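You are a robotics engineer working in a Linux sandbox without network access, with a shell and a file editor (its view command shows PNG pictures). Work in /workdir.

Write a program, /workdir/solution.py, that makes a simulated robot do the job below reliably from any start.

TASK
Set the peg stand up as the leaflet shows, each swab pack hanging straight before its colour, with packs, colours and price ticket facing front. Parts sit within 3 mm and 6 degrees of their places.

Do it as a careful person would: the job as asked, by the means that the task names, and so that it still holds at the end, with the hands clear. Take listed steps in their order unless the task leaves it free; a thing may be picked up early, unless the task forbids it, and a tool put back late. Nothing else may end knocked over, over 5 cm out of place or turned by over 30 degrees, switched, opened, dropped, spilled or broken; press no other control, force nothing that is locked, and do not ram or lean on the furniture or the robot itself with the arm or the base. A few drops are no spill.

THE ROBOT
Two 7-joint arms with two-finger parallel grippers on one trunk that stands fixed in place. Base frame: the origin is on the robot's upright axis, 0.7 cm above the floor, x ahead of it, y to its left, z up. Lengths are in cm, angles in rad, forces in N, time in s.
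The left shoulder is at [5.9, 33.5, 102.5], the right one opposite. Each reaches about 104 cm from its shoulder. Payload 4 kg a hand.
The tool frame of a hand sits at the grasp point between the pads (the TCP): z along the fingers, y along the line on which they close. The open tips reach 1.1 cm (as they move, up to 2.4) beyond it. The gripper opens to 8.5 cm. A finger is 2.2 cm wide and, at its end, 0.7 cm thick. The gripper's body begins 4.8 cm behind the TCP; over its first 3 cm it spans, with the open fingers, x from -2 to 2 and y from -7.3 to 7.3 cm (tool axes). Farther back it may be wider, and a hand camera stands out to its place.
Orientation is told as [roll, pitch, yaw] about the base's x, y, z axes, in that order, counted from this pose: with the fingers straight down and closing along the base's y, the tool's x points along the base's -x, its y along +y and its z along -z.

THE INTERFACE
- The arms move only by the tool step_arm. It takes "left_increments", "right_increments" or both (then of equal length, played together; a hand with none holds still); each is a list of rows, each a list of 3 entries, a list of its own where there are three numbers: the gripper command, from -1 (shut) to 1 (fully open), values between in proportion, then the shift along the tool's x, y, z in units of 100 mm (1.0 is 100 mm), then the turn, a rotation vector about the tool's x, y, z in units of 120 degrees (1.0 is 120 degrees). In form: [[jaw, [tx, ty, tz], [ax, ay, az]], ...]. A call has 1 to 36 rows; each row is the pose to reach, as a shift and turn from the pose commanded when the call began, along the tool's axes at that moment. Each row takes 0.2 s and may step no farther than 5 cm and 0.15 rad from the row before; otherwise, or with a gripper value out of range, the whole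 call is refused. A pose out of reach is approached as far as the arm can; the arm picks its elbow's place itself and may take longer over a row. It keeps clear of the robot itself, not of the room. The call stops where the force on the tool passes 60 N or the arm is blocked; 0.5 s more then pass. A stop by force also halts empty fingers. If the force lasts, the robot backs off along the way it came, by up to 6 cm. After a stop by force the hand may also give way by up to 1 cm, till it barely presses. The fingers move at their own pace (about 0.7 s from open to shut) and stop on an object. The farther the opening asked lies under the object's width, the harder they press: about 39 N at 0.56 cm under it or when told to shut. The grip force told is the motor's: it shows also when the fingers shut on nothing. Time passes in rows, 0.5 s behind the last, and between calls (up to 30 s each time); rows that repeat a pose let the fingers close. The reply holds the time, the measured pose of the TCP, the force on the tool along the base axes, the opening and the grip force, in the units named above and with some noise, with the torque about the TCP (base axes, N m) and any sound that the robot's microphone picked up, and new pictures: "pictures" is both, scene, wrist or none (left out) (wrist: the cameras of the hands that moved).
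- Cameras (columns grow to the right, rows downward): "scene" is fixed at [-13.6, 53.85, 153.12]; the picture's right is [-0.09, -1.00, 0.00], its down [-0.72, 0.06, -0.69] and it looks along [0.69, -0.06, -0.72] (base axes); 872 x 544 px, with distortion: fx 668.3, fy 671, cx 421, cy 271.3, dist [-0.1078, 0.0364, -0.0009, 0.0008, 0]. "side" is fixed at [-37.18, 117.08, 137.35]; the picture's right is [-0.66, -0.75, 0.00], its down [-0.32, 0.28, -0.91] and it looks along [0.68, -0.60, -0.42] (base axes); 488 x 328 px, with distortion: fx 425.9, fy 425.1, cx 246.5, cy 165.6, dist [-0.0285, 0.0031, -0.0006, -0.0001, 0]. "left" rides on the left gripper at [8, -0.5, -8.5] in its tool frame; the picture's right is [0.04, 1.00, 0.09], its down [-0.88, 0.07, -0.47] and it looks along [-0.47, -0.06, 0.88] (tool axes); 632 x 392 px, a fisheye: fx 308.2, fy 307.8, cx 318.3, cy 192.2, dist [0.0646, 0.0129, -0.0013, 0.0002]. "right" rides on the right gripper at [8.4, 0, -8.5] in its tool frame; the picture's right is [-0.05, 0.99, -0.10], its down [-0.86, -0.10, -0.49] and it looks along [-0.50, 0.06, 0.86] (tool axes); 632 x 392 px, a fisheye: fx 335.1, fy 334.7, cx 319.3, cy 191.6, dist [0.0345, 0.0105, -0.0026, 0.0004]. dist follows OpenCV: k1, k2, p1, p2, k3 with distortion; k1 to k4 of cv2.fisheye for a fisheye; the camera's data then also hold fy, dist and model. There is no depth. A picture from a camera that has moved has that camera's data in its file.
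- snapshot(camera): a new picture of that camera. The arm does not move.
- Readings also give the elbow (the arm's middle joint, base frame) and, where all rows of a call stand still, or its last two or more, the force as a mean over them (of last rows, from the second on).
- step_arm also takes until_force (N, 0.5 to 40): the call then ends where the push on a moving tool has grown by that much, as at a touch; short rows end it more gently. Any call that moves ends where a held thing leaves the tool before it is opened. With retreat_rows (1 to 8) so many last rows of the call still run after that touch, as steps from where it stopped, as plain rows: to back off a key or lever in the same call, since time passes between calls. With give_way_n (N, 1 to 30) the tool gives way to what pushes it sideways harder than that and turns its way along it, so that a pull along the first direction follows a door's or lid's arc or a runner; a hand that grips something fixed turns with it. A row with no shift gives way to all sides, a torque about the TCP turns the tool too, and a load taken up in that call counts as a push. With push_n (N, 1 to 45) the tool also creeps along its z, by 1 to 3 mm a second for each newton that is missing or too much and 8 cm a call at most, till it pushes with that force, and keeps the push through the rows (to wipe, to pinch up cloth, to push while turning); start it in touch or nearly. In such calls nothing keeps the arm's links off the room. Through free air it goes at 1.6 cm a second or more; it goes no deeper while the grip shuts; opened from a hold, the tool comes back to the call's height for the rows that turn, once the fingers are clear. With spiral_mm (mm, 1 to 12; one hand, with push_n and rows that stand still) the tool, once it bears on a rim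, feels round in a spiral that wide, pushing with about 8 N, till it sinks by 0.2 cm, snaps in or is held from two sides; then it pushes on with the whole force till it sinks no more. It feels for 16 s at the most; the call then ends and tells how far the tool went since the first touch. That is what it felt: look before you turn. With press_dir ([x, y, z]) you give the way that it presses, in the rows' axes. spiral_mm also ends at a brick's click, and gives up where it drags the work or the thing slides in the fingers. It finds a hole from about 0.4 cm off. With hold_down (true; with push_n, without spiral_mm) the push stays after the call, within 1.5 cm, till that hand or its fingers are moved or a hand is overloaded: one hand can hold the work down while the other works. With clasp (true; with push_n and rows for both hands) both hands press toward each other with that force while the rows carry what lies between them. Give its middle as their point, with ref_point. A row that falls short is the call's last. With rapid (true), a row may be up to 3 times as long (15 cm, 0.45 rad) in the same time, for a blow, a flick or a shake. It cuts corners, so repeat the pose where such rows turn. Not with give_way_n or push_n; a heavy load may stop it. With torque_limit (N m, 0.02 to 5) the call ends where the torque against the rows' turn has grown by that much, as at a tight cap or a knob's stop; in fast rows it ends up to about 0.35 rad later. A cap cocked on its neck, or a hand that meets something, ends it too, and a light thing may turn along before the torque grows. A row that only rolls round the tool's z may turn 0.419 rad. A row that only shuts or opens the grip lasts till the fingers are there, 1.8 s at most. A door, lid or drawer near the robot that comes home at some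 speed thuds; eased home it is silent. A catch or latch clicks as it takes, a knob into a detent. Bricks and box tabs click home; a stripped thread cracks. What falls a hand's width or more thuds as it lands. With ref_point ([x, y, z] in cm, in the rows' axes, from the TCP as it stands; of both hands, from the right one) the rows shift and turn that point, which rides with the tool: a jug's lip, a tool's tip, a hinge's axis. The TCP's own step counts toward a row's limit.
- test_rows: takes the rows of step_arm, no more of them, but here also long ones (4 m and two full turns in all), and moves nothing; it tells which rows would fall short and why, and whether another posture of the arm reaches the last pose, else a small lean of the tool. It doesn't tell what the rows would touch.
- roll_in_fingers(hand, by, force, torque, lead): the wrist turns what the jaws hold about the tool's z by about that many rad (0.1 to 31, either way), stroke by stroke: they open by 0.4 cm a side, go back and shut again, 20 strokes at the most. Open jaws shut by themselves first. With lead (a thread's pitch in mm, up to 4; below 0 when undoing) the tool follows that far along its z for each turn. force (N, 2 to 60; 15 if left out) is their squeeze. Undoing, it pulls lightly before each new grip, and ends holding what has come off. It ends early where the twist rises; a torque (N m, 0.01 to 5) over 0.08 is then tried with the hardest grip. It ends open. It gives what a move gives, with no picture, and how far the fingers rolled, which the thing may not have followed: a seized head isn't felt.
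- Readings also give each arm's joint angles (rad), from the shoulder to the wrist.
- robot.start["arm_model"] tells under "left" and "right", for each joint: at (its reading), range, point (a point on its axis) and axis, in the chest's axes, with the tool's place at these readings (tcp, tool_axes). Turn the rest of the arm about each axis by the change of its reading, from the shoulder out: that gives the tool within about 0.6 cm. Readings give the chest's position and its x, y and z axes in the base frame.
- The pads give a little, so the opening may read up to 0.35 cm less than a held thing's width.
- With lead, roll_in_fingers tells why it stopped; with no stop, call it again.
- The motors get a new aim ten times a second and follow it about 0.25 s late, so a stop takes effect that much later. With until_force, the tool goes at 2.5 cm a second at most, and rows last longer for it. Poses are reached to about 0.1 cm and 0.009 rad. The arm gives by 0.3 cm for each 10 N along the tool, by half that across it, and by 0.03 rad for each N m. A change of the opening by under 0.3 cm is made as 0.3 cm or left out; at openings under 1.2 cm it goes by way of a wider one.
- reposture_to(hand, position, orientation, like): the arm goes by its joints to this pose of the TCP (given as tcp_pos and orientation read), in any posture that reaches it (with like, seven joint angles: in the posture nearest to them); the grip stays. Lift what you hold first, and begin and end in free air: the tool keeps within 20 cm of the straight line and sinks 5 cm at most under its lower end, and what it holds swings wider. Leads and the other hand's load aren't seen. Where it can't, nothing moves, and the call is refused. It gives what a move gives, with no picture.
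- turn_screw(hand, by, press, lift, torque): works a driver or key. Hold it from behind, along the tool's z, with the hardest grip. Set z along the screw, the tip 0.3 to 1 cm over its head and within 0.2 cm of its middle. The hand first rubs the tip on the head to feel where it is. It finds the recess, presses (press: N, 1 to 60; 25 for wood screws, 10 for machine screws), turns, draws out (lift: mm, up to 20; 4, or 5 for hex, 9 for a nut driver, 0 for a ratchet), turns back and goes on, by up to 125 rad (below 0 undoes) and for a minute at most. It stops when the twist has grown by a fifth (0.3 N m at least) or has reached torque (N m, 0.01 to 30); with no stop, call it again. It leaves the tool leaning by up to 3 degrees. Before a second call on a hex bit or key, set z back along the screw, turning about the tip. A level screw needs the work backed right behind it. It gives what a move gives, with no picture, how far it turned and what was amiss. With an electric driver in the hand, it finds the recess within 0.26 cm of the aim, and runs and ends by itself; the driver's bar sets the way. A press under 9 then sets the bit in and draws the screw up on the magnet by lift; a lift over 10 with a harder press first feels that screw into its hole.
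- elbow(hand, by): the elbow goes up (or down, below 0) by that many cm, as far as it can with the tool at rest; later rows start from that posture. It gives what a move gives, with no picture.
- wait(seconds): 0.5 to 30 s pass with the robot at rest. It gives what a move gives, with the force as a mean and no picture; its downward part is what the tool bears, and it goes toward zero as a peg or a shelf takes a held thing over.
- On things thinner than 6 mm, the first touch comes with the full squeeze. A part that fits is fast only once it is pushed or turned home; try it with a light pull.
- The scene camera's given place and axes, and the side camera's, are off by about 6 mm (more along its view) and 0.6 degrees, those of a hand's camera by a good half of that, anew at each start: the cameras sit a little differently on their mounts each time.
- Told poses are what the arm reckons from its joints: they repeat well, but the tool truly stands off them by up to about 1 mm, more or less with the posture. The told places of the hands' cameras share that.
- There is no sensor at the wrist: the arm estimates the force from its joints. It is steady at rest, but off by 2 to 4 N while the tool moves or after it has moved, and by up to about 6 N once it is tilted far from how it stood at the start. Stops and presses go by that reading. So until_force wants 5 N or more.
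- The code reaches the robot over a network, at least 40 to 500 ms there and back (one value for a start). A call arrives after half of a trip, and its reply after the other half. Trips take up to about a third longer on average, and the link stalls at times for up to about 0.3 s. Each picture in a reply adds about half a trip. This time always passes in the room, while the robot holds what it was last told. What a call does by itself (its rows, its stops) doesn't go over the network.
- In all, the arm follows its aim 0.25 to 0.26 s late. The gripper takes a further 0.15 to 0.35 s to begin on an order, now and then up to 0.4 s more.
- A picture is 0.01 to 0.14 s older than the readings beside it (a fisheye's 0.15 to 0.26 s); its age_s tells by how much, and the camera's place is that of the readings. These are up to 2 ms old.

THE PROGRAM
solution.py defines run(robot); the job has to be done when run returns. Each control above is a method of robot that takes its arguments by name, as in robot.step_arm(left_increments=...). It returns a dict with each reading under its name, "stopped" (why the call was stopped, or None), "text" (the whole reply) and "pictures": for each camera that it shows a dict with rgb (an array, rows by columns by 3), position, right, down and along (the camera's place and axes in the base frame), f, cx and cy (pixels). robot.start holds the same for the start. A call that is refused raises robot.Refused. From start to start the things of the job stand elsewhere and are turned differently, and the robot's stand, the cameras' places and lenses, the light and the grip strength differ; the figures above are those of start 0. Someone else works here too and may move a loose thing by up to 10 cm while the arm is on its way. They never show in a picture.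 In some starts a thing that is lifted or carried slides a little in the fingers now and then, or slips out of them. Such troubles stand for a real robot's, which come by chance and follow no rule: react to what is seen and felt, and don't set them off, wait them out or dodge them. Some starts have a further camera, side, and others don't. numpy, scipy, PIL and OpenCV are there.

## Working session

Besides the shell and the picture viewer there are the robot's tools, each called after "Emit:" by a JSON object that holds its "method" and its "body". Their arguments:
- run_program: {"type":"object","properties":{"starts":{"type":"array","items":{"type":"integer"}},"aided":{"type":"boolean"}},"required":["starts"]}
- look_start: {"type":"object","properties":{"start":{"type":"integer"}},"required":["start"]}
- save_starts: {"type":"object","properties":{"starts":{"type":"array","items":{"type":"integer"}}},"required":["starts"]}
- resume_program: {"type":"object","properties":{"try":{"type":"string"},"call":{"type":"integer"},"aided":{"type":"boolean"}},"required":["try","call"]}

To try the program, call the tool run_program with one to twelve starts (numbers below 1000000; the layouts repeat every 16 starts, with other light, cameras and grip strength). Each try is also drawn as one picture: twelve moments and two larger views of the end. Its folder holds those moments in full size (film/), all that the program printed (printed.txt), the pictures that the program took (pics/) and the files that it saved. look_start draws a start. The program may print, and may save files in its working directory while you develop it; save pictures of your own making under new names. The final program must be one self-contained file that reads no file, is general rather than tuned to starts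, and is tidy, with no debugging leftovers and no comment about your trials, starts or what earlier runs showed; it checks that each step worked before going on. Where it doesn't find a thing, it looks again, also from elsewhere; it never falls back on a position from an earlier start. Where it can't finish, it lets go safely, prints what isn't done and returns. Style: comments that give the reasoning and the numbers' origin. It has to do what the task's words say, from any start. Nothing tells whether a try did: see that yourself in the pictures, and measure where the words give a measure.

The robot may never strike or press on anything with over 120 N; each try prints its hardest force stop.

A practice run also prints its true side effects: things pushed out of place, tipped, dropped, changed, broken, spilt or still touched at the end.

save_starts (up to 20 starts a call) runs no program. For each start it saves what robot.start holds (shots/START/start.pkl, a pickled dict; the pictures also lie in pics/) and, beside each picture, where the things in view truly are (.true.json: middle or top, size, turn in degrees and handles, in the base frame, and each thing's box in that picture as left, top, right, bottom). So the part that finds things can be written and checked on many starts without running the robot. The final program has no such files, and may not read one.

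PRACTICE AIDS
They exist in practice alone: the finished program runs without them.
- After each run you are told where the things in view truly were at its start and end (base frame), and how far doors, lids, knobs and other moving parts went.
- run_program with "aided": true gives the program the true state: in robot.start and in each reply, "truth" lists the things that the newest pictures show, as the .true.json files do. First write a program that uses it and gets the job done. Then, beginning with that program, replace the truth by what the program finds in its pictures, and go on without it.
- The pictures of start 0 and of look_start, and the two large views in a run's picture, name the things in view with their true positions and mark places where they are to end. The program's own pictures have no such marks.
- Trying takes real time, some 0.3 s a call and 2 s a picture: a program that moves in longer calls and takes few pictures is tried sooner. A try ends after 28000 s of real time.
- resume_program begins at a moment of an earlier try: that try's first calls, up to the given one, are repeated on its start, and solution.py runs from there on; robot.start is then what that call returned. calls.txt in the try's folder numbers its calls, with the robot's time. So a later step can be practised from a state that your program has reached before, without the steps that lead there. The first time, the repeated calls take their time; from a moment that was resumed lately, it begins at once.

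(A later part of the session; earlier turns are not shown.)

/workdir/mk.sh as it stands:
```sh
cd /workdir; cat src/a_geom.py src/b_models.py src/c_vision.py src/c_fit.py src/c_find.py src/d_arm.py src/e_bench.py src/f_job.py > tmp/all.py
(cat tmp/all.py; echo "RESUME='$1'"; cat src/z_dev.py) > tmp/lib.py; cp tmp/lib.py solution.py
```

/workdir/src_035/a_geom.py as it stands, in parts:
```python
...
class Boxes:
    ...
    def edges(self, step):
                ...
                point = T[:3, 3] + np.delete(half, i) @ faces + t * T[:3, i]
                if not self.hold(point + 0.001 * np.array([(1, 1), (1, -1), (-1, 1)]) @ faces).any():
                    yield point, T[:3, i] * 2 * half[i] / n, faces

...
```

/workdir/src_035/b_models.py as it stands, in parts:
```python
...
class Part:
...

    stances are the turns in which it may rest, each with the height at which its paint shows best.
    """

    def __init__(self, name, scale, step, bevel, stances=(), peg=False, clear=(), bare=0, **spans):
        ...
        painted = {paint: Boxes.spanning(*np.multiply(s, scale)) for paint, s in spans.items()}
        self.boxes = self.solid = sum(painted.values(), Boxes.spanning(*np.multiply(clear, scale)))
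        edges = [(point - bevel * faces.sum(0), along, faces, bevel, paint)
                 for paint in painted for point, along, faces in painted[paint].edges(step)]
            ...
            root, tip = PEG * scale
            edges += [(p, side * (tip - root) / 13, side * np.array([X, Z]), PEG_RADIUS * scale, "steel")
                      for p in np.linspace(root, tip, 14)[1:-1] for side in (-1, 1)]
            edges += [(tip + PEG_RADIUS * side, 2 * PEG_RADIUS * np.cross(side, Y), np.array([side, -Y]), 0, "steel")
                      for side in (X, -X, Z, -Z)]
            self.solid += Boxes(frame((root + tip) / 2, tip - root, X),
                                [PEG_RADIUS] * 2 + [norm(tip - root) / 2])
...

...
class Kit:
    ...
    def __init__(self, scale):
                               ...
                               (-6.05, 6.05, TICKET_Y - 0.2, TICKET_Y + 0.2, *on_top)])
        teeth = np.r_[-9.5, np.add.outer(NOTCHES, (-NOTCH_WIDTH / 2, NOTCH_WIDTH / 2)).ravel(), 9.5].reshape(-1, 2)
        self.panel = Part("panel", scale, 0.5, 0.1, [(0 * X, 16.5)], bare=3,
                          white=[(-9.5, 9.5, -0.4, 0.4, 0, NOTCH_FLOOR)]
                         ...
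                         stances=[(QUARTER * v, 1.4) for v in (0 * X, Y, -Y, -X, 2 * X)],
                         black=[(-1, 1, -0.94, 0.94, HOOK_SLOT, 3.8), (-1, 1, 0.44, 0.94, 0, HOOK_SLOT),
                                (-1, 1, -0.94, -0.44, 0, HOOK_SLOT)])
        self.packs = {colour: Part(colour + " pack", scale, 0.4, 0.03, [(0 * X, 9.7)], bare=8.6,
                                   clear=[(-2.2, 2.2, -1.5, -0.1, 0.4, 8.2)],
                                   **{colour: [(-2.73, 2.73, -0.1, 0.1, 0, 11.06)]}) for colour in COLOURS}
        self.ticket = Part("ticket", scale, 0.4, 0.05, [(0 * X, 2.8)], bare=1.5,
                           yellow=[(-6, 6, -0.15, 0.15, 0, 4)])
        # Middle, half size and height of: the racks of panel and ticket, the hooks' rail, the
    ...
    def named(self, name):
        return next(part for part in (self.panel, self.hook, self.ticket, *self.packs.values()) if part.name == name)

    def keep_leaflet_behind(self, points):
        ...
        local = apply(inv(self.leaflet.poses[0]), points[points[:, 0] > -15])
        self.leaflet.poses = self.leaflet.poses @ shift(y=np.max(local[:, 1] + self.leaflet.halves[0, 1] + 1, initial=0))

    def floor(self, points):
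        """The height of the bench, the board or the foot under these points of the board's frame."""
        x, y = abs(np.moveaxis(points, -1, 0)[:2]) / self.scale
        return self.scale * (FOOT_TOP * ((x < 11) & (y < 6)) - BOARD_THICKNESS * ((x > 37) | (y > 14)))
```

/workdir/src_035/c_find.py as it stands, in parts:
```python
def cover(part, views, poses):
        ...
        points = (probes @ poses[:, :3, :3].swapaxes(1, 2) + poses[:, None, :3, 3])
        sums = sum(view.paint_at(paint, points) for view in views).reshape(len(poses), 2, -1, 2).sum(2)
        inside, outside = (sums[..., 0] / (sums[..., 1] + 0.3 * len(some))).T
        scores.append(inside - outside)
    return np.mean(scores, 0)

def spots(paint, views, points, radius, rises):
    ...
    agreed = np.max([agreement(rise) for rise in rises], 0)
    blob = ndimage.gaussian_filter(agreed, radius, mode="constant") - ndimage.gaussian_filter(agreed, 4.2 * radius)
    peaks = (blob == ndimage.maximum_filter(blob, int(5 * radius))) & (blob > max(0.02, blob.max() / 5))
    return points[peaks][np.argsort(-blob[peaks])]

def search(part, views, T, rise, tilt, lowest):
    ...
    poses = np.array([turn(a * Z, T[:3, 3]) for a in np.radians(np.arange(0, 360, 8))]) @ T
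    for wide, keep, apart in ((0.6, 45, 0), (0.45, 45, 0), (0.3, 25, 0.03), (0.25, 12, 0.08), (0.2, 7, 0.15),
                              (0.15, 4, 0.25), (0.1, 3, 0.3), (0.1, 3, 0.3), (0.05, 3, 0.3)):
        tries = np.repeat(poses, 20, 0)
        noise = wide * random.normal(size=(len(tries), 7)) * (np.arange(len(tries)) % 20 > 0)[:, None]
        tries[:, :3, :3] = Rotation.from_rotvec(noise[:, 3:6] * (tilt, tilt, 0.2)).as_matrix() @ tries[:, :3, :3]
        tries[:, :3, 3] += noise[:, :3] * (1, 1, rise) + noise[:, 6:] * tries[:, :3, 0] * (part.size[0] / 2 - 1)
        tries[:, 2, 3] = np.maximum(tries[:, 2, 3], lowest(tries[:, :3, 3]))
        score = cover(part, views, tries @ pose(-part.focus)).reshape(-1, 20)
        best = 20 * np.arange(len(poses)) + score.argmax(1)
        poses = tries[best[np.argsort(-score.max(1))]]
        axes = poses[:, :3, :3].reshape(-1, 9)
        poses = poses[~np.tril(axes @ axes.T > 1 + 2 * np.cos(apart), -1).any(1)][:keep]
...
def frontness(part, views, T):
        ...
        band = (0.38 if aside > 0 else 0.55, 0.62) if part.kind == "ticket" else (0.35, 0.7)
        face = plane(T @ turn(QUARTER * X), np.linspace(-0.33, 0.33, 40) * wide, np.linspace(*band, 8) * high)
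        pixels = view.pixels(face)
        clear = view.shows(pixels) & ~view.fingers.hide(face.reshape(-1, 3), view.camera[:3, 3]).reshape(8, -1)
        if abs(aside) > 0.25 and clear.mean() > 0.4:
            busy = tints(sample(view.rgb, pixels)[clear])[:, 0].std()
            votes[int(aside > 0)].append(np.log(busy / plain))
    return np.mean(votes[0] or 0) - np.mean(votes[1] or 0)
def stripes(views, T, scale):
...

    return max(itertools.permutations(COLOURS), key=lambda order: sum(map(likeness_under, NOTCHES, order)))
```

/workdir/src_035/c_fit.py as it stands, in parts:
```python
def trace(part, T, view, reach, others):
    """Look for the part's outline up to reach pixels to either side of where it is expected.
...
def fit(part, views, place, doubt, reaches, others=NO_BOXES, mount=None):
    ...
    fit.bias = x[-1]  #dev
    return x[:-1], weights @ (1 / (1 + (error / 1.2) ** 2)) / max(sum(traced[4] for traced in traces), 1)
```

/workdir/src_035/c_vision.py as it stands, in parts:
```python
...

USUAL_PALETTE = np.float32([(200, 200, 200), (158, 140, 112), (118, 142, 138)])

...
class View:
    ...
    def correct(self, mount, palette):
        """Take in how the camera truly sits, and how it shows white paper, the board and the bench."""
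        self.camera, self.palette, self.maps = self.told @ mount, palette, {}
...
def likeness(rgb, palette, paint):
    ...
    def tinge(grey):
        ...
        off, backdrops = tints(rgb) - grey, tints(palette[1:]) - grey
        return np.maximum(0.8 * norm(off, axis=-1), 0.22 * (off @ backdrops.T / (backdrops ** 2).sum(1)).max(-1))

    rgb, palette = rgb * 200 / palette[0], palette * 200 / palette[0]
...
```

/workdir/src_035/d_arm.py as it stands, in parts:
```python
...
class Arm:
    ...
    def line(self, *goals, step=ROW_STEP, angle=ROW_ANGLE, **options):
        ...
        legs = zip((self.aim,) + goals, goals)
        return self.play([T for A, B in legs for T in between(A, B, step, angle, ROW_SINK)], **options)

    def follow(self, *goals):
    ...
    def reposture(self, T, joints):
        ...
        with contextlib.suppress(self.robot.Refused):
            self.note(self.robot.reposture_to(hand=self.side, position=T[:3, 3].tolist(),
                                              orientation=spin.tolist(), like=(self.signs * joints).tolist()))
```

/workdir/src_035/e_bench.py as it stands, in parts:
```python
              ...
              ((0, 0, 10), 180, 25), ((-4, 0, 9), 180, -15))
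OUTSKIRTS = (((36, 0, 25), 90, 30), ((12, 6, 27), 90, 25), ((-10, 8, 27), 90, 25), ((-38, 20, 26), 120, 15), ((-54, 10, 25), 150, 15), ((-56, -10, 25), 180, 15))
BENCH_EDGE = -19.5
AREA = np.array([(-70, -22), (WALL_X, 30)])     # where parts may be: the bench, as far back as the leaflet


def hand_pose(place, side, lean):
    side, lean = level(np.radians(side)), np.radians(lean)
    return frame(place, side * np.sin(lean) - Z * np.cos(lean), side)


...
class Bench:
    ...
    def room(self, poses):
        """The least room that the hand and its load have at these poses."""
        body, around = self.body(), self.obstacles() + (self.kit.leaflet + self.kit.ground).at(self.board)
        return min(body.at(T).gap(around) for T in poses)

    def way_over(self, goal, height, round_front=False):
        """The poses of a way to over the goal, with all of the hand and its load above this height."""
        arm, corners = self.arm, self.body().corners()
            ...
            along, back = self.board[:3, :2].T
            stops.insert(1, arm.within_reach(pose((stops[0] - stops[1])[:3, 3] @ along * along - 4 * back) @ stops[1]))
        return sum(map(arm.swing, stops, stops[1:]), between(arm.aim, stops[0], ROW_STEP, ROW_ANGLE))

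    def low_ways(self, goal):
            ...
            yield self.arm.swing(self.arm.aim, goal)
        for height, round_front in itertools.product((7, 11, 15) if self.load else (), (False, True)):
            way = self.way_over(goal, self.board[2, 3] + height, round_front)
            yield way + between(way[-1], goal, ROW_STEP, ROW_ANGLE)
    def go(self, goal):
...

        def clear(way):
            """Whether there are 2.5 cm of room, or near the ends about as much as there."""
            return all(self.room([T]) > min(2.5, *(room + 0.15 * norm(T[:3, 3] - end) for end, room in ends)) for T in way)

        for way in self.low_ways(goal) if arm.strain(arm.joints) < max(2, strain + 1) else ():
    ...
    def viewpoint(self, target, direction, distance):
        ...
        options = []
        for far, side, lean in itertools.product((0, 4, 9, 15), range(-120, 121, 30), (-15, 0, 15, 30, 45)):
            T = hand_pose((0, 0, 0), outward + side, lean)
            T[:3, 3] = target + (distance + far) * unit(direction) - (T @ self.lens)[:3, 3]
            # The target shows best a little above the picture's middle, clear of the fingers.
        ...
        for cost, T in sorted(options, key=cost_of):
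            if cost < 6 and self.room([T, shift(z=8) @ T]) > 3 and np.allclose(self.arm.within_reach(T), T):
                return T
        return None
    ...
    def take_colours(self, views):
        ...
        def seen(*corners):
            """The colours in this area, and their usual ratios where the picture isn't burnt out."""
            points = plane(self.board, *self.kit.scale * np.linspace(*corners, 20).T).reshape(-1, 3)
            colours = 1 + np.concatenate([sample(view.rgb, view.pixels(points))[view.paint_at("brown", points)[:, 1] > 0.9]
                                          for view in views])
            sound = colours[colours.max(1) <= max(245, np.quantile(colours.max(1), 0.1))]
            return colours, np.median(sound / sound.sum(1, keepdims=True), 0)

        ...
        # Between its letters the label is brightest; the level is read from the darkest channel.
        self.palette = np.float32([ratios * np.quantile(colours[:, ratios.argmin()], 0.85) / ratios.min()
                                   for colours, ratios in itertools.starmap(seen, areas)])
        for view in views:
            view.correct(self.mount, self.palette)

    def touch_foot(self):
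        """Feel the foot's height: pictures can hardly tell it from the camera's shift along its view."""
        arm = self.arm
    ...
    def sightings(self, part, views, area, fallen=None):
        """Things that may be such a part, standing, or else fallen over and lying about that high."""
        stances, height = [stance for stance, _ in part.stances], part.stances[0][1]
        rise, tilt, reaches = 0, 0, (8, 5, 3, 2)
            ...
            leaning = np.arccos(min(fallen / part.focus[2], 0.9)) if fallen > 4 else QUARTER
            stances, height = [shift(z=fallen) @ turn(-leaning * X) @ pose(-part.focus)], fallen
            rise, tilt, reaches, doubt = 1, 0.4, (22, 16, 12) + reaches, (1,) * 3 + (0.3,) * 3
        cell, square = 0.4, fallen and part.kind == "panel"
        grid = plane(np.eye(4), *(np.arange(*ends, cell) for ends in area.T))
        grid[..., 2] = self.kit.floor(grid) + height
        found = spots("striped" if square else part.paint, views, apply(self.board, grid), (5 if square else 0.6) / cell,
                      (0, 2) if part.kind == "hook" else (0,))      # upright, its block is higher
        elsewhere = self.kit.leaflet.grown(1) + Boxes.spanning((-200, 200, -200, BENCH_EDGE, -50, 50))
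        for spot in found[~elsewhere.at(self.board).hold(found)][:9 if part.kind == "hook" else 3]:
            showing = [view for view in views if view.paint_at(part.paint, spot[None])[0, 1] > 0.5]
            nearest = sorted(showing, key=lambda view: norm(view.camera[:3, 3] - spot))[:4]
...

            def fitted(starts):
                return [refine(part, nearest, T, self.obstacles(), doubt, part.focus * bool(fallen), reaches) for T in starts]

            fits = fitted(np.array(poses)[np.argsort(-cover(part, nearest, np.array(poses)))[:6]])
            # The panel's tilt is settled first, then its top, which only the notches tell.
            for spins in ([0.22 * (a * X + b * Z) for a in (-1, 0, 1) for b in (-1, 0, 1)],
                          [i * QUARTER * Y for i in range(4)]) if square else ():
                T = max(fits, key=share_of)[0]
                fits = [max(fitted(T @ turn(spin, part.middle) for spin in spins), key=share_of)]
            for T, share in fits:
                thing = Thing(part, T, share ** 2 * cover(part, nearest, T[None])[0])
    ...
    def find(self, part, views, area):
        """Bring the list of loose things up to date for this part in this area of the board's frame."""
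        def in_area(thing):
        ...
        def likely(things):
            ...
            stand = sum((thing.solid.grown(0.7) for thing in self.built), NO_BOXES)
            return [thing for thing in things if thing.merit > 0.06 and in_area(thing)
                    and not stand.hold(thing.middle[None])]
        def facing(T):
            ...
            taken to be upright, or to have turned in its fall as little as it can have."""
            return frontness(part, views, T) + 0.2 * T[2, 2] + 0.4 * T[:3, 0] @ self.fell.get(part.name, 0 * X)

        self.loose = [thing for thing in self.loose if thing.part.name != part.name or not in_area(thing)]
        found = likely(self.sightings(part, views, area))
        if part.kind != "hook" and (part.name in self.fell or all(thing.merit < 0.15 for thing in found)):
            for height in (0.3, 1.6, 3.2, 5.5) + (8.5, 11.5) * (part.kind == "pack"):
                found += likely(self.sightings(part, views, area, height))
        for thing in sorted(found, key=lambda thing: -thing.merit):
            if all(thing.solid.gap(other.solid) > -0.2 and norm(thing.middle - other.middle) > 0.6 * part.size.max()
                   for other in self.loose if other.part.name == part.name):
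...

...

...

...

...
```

```bash
cd /workdir/tmp && cat sub.py && cat > tidy1.py <<'EOF'
from sub import sub
sub('a_geom.py',
("""                if not self.hold(point + 0.001 * np.array([(1, 1), (1, -1), (-1, 1)]) @ faces).any():
""","""                beside = point + 0.001 * np.array([(1, 1), (1, -1), (-1, 1)]) @ faces
                if not self.hold(beside).any():
"""))
sub('b_models.py',
('''    stances are the turns in which it may rest, each with the height at which its paint shows best.
''','''    The points lie by step apart, and the edges are rounded by bevel. stances are the turns in
    which it may rest, each with the height at which its paint shows best. The clear boxes have no
    paint. From the height bare on, nothing covers it while it stands in its holder.
'''),
("""        self.boxes = self.solid = sum(painted.values(), Boxes.spanning(*np.multiply(clear, scale)))
""","""        self.boxes = sum(painted.values(), Boxes.spanning(*np.multiply(clear, scale)))
        self.solid = self.boxes
"""),
("""            edges += [(p, side * (tip - root) / 13, side * np.array([X, Z]), PEG_RADIUS * scale, "steel")
                      for p in np.linspace(root, tip, 14)[1:-1] for side in (-1, 1)]
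            edges += [(tip + PEG_RADIUS * side, 2 * PEG_RADIUS * np.cross(side, Y), np.array([side, -Y]), 0, "steel")
                      for side in (X, -X, Z, -Z)]
""","""            for point, sign in itertools.product(np.linspace(root, tip, 14)[1:-1], (-1, 1)):
                along, faces = sign * (tip - root) / 13, sign * np.array([X, Z])
                edges.append((point, along, faces, PEG_RADIUS * scale, "steel"))
            for side in (X, -X, Z, -Z):     # the rim of the peg's tip
                along, faces = 2 * PEG_RADIUS * np.cross(side, Y), np.array([side, -Y])
                edges.append((tip + PEG_RADIUS * side, along, faces, 0, "steel"))
"""),
("""        teeth = np.r_[-9.5, np.add.outer(NOTCHES, (-NOTCH_WIDTH / 2, NOTCH_WIDTH / 2)).ravel(), 9.5].reshape(-1, 2)
""","""        notch_sides = np.add.outer(NOTCHES, (-NOTCH_WIDTH / 2, NOTCH_WIDTH / 2))
        teeth = np.r_[-9.5, notch_sides.ravel(), 9.5].reshape(-1, 2)
"""),
("""                         black=[(-1, 1, -0.94, 0.94, HOOK_SLOT, 3.8), (-1, 1, 0.44, 0.94, 0, HOOK_SLOT),
""","""                         black=[(-1, 1, -0.94, 0.94, HOOK_SLOT, 3.8),
                                (-1, 1, 0.44, 0.94, 0, HOOK_SLOT),
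"""),
("""                                   **{colour: [(-2.73, 2.73, -0.1, 0.1, 0, 11.06)]}) for colour in COLOURS}
""","""                                   **{colour: [(-2.73, 2.73, -0.1, 0.1, 0, 11.06)]})
                      for colour in COLOURS}
"""),
("""        return next(part for part in (self.panel, self.hook, self.ticket, *self.packs.values()) if part.name == name)
""","""        parts = (self.panel, self.hook, self.ticket, *self.packs.values())
        return next(part for part in parts if part.name == name)
"""),
("""        self.leaflet.poses = self.leaflet.poses @ shift(y=np.max(local[:, 1] + self.leaflet.halves[0, 1] + 1, initial=0))
""","""        back = np.max(local[:, 1] + self.leaflet.halves[0, 1] + 1, initial=0)
        self.leaflet.poses = self.leaflet.poses @ shift(y=back)
"""),
('''"""The height of the bench, the board or the foot under these points of the board's frame."""''',
 '''"""The height of bench, board or foot under these points of the board's frame."""'''),
("""        return self.scale * (FOOT_TOP * ((x < 11) & (y < 6)) - BOARD_THICKNESS * ((x > 37) | (y > 14)))
""","""        on_foot, off_board = (x < 11) & (y < 6), (x > 37) | (y > 14)
        return self.scale * (FOOT_TOP * on_foot - BOARD_THICKNESS * off_board)
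"""))
sub('c_vision.py',
("USUAL_PALETTE = np.float32(","# White paper, the board and the bench, till the camera's own rendering of them is known.\nUSUAL_PALETTE = np.float32("),
('''"""Take in how the camera truly sits, and how it shows white paper, the board and the bench."""''',
 '''"""Take in how the camera truly sits, and how it shows the palette's colours."""'''),
("""        return np.maximum(0.8 * norm(off, axis=-1), 0.22 * (off @ backdrops.T / (backdrops ** 2).sum(1)).max(-1))
""","""        toward_backdrop = (off @ backdrops.T / (backdrops ** 2).sum(1)).max(-1)
        return np.maximum(0.8 * norm(off, axis=-1), 0.22 * toward_backdrop)
"""))
sub('c_fit.py',
("def trace(part, T, view, reach, others):","# ---------------------------------------------------------------- finding a part's pose\n\n\ndef trace(part, T, view, reach, others):"),
("""    return x[:-1], weights @ (1 / (1 + (error / 1.2) ** 2)) / max(sum(traced[4] for traced in traces), 1)
""","""    expected = sum(traced[4] for traced in traces)
    return x[:-1], weights @ (1 / (1 + (error / 1.2) ** 2)) / max(expected, 1)
"""))
sub('c_find.py',
("""        sums = sum(view.paint_at(paint, points) for view in views).reshape(len(poses), 2, -1, 2).sum(2)
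""","""        sums = sum(view.paint_at(paint, points) for view in views)
        sums = sums.reshape(len(poses), 2, -1, 2).sum(2)
"""),
("""    blob = ndimage.gaussian_filter(agreed, radius, mode="constant") - ndimage.gaussian_filter(agreed, 4.2 * radius)
    peaks = (blob == ndimage.maximum_filter(blob, int(5 * radius))) & (blob > max(0.02, blob.max() / 5))
""","""    blob = (ndimage.gaussian_filter(agreed, radius, mode="constant")
            - ndimage.gaussian_filter(agreed, 4.2 * radius))
    peaks = blob == ndimage.maximum_filter(blob, int(5 * radius))
    peaks &= blob > max(0.02, blob.max() / 5)
"""),
("""    for wide, keep, apart in ((0.6, 45, 0), (0.45, 45, 0), (0.3, 25, 0.03), (0.25, 12, 0.08), (0.2, 7, 0.15),
                              (0.15, 4, 0.25), (0.1, 3, 0.3), (0.1, 3, 0.3), (0.05, 3, 0.3)):
        tries = np.repeat(poses, 20, 0)
        noise = wide * random.normal(size=(len(tries), 7)) * (np.arange(len(tries)) % 20 > 0)[:, None]
        tries[:, :3, :3] = Rotation.from_rotvec(noise[:, 3:6] * (tilt, tilt, 0.2)).as_matrix() @ tries[:, :3, :3]
        tries[:, :3, 3] += noise[:, :3] * (1, 1, rise) + noise[:, 6:] * tries[:, :3, 0] * (part.size[0] / 2 - 1)
        tries[:, 2, 3] = np.maximum(tries[:, 2, 3], lowest(tries[:, :3, 3]))
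        score = cover(part, views, tries @ pose(-part.focus)).reshape(-1, 20)
        best = 20 * np.arange(len(poses)) + score.argmax(1)
        poses = tries[best[np.argsort(-score.max(1))]]
""","""    # Each stage has its steps' size, the number of climbs that go on, and their least angle apart.
    stages = ((0.6, 45, 0), (0.45, 45, 0), (0.3, 25, 0.03), (0.25, 12, 0.08), (0.2, 7, 0.15),
              (0.15, 4, 0.25), (0.1, 3, 0.3), (0.1, 3, 0.3), (0.05, 3, 0.3))
    for wide, keep, apart in stages:
        near = np.repeat(poses, 20, 0)
        noise = wide * random.normal(size=(len(near), 7))
        noise[::20] = 0                     # one of each twenty stays where it is
        spins = Rotation.from_rotvec(noise[:, 3:6] * (tilt, tilt, 0.2)).as_matrix()
        near[:, :3, :3] = spins @ near[:, :3, :3]
        lengthwise = noise[:, 6:] * near[:, :3, 0] * (part.size[0] / 2 - 1)
        near[:, :3, 3] += noise[:, :3] * (1, 1, rise) + lengthwise
        near[:, 2, 3] = np.maximum(near[:, 2, 3], lowest(near[:, :3, 3]))
        score = cover(part, views, near @ pose(-part.focus)).reshape(-1, 20)
        best = 20 * np.arange(len(poses)) + score.argmax(1)
        poses = near[best[np.argsort(-score.max(1))]]
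"""),
("""        face = plane(T @ turn(QUARTER * X), np.linspace(-0.33, 0.33, 40) * wide, np.linspace(*band, 8) * high)
        pixels = view.pixels(face)
        clear = view.shows(pixels) & ~view.fingers.hide(face.reshape(-1, 3), view.camera[:3, 3]).reshape(8, -1)
""","""        face = plane(T @ turn(QUARTER * X), np.linspace(-0.33, 0.33, 40) * wide,
                     np.linspace(*band, 8) * high)
        pixels = view.pixels(face)
        hidden = view.fingers.hide(face.reshape(-1, 3), view.camera[:3, 3])
        clear = view.shows(pixels) & ~hidden.reshape(8, -1)
"""),
("""    return max(itertools.permutations(COLOURS), key=lambda order: sum(map(likeness_under, NOTCHES, order)))
""","""    return max(itertools.permutations(COLOURS),
               key=lambda order: sum(map(likeness_under, NOTCHES, order)))
"""))
sub('d_arm.py',
("""        return self.play([T for A, B in legs for T in between(A, B, step, angle, ROW_SINK)], **options)
""","""        poses = [T for A, B in legs for T in between(A, B, step, angle, ROW_SINK)]
        return self.play(poses, **options)
"""),
("""            self.note(self.robot.reposture_to(hand=self.side, position=T[:3, 3].tolist(),
                                              orientation=spin.tolist(), like=(self.signs * joints).tolist()))
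""","""            self.note(self.robot.reposture_to(
                hand=self.side, position=T[:3, 3].tolist(), orientation=spin.tolist(),
                like=(self.signs * joints).tolist()))
"""))
sub('e_bench.py',
("""OUTSKIRTS = (((36, 0, 25), 90, 30), ((12, 6, 27), 90, 25), ((-10, 8, 27), 90, 25), ((-38, 20, 26), 120, 15), ((-54, 10, 25), 150, 15), ((-56, -10, 25), 180, 15))
BENCH_EDGE = -19.5
AREA = np.array([(-70, -22), (WALL_X, 30)])     # where parts may be: the bench, as far back as the leaflet
""","""OUTSKIRTS = (((36, 0, 25), 90, 30), ((12, 6, 27), 90, 25), ((-10, 8, 27), 90, 25),
             ((-38, 20, 26), 120, 15), ((-54, 10, 25), 150, 15), ((-56, -10, 25), 180, 15))
# Where parts may be: on the bench, from its front edge as far back as the leaflet.
BENCH_EDGE = -19.5
AREA = np.array([(-70, -22), (WALL_X, 30)])
# A sighting's merit is its paint's cover times the square of the share of its outline that fits.
# A part in plain view has 0.2 or more; chance likenesses seldom reach 0.1.
FAINT, SURE = 0.06, 0.12
"""),
("""        body, around = self.body(), self.obstacles() + (self.kit.leaflet + self.kit.ground).at(self.board)
""","""        body, around = self.body(), self.surroundings()
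"""),
("""    def floor(self, points):
        return self.board""",'''    def surroundings(self, *but):
        """The obstacles, and with them the leaflet, the bench and the wall."""
        return self.obstacles(*but) + (self.kit.leaflet + self.kit.ground).at(self.board)

    def floor(self, points):
        return self.board'''),
('''"""The poses of a way to over the goal, with all of the hand and its load above this height."""''',
 '''"""The poses of a way to over the goal, with the hand and its load above this height."""'''),
("""            stops.insert(1, arm.within_reach(pose((stops[0] - stops[1])[:3, 3] @ along * along - 4 * back) @ stops[1]))
        return sum(map(arm.swing, stops, stops[1:]), between(arm.aim, stops[0], ROW_STEP, ROW_ANGLE))
""","""            aside = (stops[0] - stops[1])[:3, 3] @ along
            stops.insert(1, arm.within_reach(pose(aside * along - 4 * back) @ stops[1]))
        rise = between(arm.aim, stops[0], ROW_STEP, ROW_ANGLE)
        return sum(map(arm.swing, stops, stops[1:]), rise)
"""),
("""        for height, round_front in itertools.product((7, 11, 15) if self.load else (), (False, True)):
""","""        heights = (7, 11, 15) if self.load else ()
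        for height, round_front in itertools.product(heights, (False, True)):
"""),
('''        def clear(way):
            """Whether there are 2.5 cm of room, or near the ends about as much as there."""
            return all(self.room([T]) > min(2.5, *(room + 0.15 * norm(T[:3, 3] - end) for end, room in ends)) for T in way)
''','''        def margin(T):
            """The room asked for: 2.5 cm, or near the way's ends about as much as is there."""
            return min(2.5, *(room + 0.15 * norm(T[:3, 3] - end) for end, room in ends))

        def clear(way):
            return all(self.room([T]) > margin(T) for T in way)
'''),
("""        for far, side, lean in itertools.product((0, 4, 9, 15), range(-120, 121, 30), (-15, 0, 15, 30, 45)):
""","""        for far, side, lean in itertools.product((0, 4, 9, 15), range(-120, 121, 30),
                                                 (-15, 0, 15, 30, 45)):
"""),
("""            if cost < 6 and self.room([T, shift(z=8) @ T]) > 3 and np.allclose(self.arm.within_reach(T), T):
""","""            if (cost < 6 and self.room([T, shift(z=8) @ T]) > 3
                    and np.allclose(self.arm.within_reach(T), T)):
"""),
('''"""The colours in this area, and their usual ratios where the picture isn't burnt out."""''',
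 '''"""The colours in this area, and their usual ratios where they aren't burnt out."""'''),
("""            colours = 1 + np.concatenate([sample(view.rgb, view.pixels(points))[view.paint_at("brown", points)[:, 1] > 0.9]
                                          for view in views])
""","""            colours = 1 + np.concatenate([
                sample(view.rgb, view.pixels(points))[view.paint_at("brown", points)[:, 1] > 0.9]
                for view in views])
"""),
("""        self.palette = np.float32([ratios * np.quantile(colours[:, ratios.argmin()], 0.85) / ratios.min()
                                   for colours, ratios in itertools.starmap(seen, areas)])
""","""        self.palette = np.float32([
            ratios * np.quantile(colours[:, ratios.argmin()], 0.85) / ratios.min()
            for colours, ratios in itertools.starmap(seen, areas)])
"""),
('''"""Feel the foot's height: pictures can hardly tell it from the camera's shift along its view."""''',
 '''"""Feel the foot's height, which pictures hardly tell from the camera's own shift."""'''),
('''        """Things that may be such a part, standing, or else fallen over and lying about that high."""
''','''        """Things that may be such a part: standing, or fallen over and lying about that high."""
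'''),
("""            stances, height = [shift(z=fallen) @ turn(-leaning * X) @ pose(-part.focus)], fallen
""","""            stances, height = [shift(z=fallen) @ turn(-leaning * X) @ pose(-part.focus)], fallen
"""),
("""        cell, square = 0.4, fallen and part.kind == "panel"
""","""        # A fallen panel shows as a large square, any other part as a narrow streak.
        cell, square = 0.4, fallen and part.kind == "panel"
        paint, radius = ("striped", 5) if square else (part.paint, 0.6)
        # There are three hooks, and an upright one's block is 2 cm higher than a lying one's.
        most, rises = (9, (0, 2)) if part.kind == "hook" else (3, (0,))
"""),
("""        found = spots("striped" if square else part.paint, views, apply(self.board, grid), (5 if square else 0.6) / cell,
                      (0, 2) if part.kind == "hook" else (0,))      # upright, its block is higher
        elsewhere = self.kit.leaflet.grown(1) + Boxes.spanning((-200, 200, -200, BENCH_EDGE, -50, 50))
        for spot in found[~elsewhere.at(self.board).hold(found)][:9 if part.kind == "hook" else 3]:
""","""        found = spots(paint, views, apply(self.board, grid), radius / cell, rises)
        off_bench = Boxes.spanning((-200, 200, -200, BENCH_EDGE, -50, 50))
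        elsewhere = (self.kit.leaflet.grown(1) + off_bench).at(self.board)

        def fitted(starts, seen_in):
            about = part.focus * bool(fallen)
            return [refine(part, seen_in, T, self.obstacles(), doubt, about, reaches)
                    for T in starts]

        for spot in found[~elsewhere.hold(found)][:most]:
"""),
("""
            def fitted(starts):
                return [refine(part, nearest, T, self.obstacles(), doubt, part.focus * bool(fallen), reaches) for T in starts]

            fits = fitted(np.array(poses)[np.argsort(-cover(part, nearest, np.array(poses)))[:6]])
""","""            poses = np.array(poses)
            fits = fitted(poses[np.argsort(-cover(part, nearest, poses))[:6]], nearest)
"""),
("""                fits = [max(fitted(T @ turn(spin, part.middle) for spin in spins), key=share_of)]
""","""                turned = [T @ turn(spin, part.middle) for spin in spins]
                fits = [max(fitted(turned, nearest), key=share_of)]
"""),
('''"""Bring the list of loose things up to date for this part in this area of the board's frame."""''',
 '''"""Bring the loose things up to date for this part in this area of the board's frame."""'''),
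("if thing.merit > 0.06 and in_area(thing)","if thing.merit > FAINT and in_area(thing)"),
("""            return frontness(part, views, T) + 0.2 * T[2, 2] + 0.4 * T[:3, 0] @ self.fell.get(part.name, 0 * X)

        self.loose = [thing for thing in self.loose if thing.part.name != part.name or not in_area(thing)]
        found = likely(self.sightings(part, views, area))
        if part.kind != "hook" and (part.name in self.fell or all(thing.merit < 0.15 for thing in found)):
""",'''            as_it_fell = T[:3, 0] @ self.fell.get(part.name, 0 * X)
            return frontness(part, views, T) + 0.2 * T[2, 2] + 0.4 * as_it_fell

        def distinct(thing, other):
            return (thing.solid.gap(other.solid) > -0.2
                    and norm(thing.middle - other.middle) > 0.6 * part.size.max())

        self.loose = [thing for thing in self.loose
                      if thing.part.name != part.name or not in_area(thing)]
        found = likely(self.sightings(part, views, area))
        may_lie = part.name in self.fell or all(thing.merit < 0.15 for thing in found)
        if may_lie and part.kind != "hook":
            # Flat on the bench, across a holder, or leaning ever more steeply on something.
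'''),
("""            if all(thing.solid.gap(other.solid) > -0.2 and norm(thing.middle - other.middle) > 0.6 * part.size.max()
                   for other in self.loose if other.part.name == part.name):
""","""            if all(distinct(thing, other) for other in self.loose if other.part.name == part.name):
"""),
("""                    thing.pose = max((thing.pose @ turn(np.pi * axis, part.middle) for axis in flips), key=facing)
""","""                    flipped = [thing.pose @ turn(np.pi * axis, part.middle) for axis in flips]
                    thing.pose = max(flipped, key=facing)
"""),
("""    def take_stock(self, views):
""",'''    def take_stock(self, views):
        """Look in these views for all the parts that aren't on the stand yet."""
'''),
("""        Gives the nearest such thing that is there now, or None.
""","""        Gives the nearest such thing that is there now, or None. If that has moved or turned so far
        that the views didn't suit it, it is looked at once again.
"""),
("""            across, target = level(heading(thing.middle - self.arm.shoulder) + QUARTER), thing.middle
        else:
            across, target = thing.pose[:3, 1], thing.middle + 0.2 * part.size[2] * Z
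""","""            target = thing.middle
            across = level(heading(target - self.arm.shoulder) + QUARTER)
        else:
            target = thing.middle + 0.2 * part.size[2] * Z
            across = thing.pose[:3, 1]
"""),
("""        reach = 9 + part.size.max() / 2
        self.find(part, views, (apply(inv(self.board), target)[:2] + [[-reach], [reach]]).clip(*AREA))
""","""        reach = 9 + part.size.max() / 2     # it may have been moved by 10 cm
        area = apply(inv(self.board), target)[:2] + [[-reach], [reach]]
        self.find(part, views, area.clip(*AREA))
"""),
("""        thing = min((other for other in self.loose if other.part is part and moved(other) < reach + 2),
                    key=lambda other: (other.merit < 0.1, moved(other)), default=None)
        if not thing:
            return None
        if thing.merit > 0.12:
""","""        near = [other for other in self.loose if other.part is part and moved(other) < reach + 2]
        if not near:
            return None
        thing = min(near, key=lambda other: (other.merit < 0.1, moved(other)))
        if thing.merit > SURE:
"""))
EOF
python tidy1.py
```

```text
def sub(f,*pairs):
    f='/workdir/src/'+f; s=open(f).read()
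    for a,b in pairs:
        assert s.count(a)==1,(f,a,s.count(a)); s=s.replace(a,b)
    open(f,'w').write(s)
def span(f,a,b,new):
    f='/workdir/src/'+f; s=open(f).read(); assert s.count(a)==1,(a,s.count(a)); i=s.index(a); j=s.index(b,i+1) if b else len(s)
    open(f,'w').write(s[:i]+new+s[j:])
```

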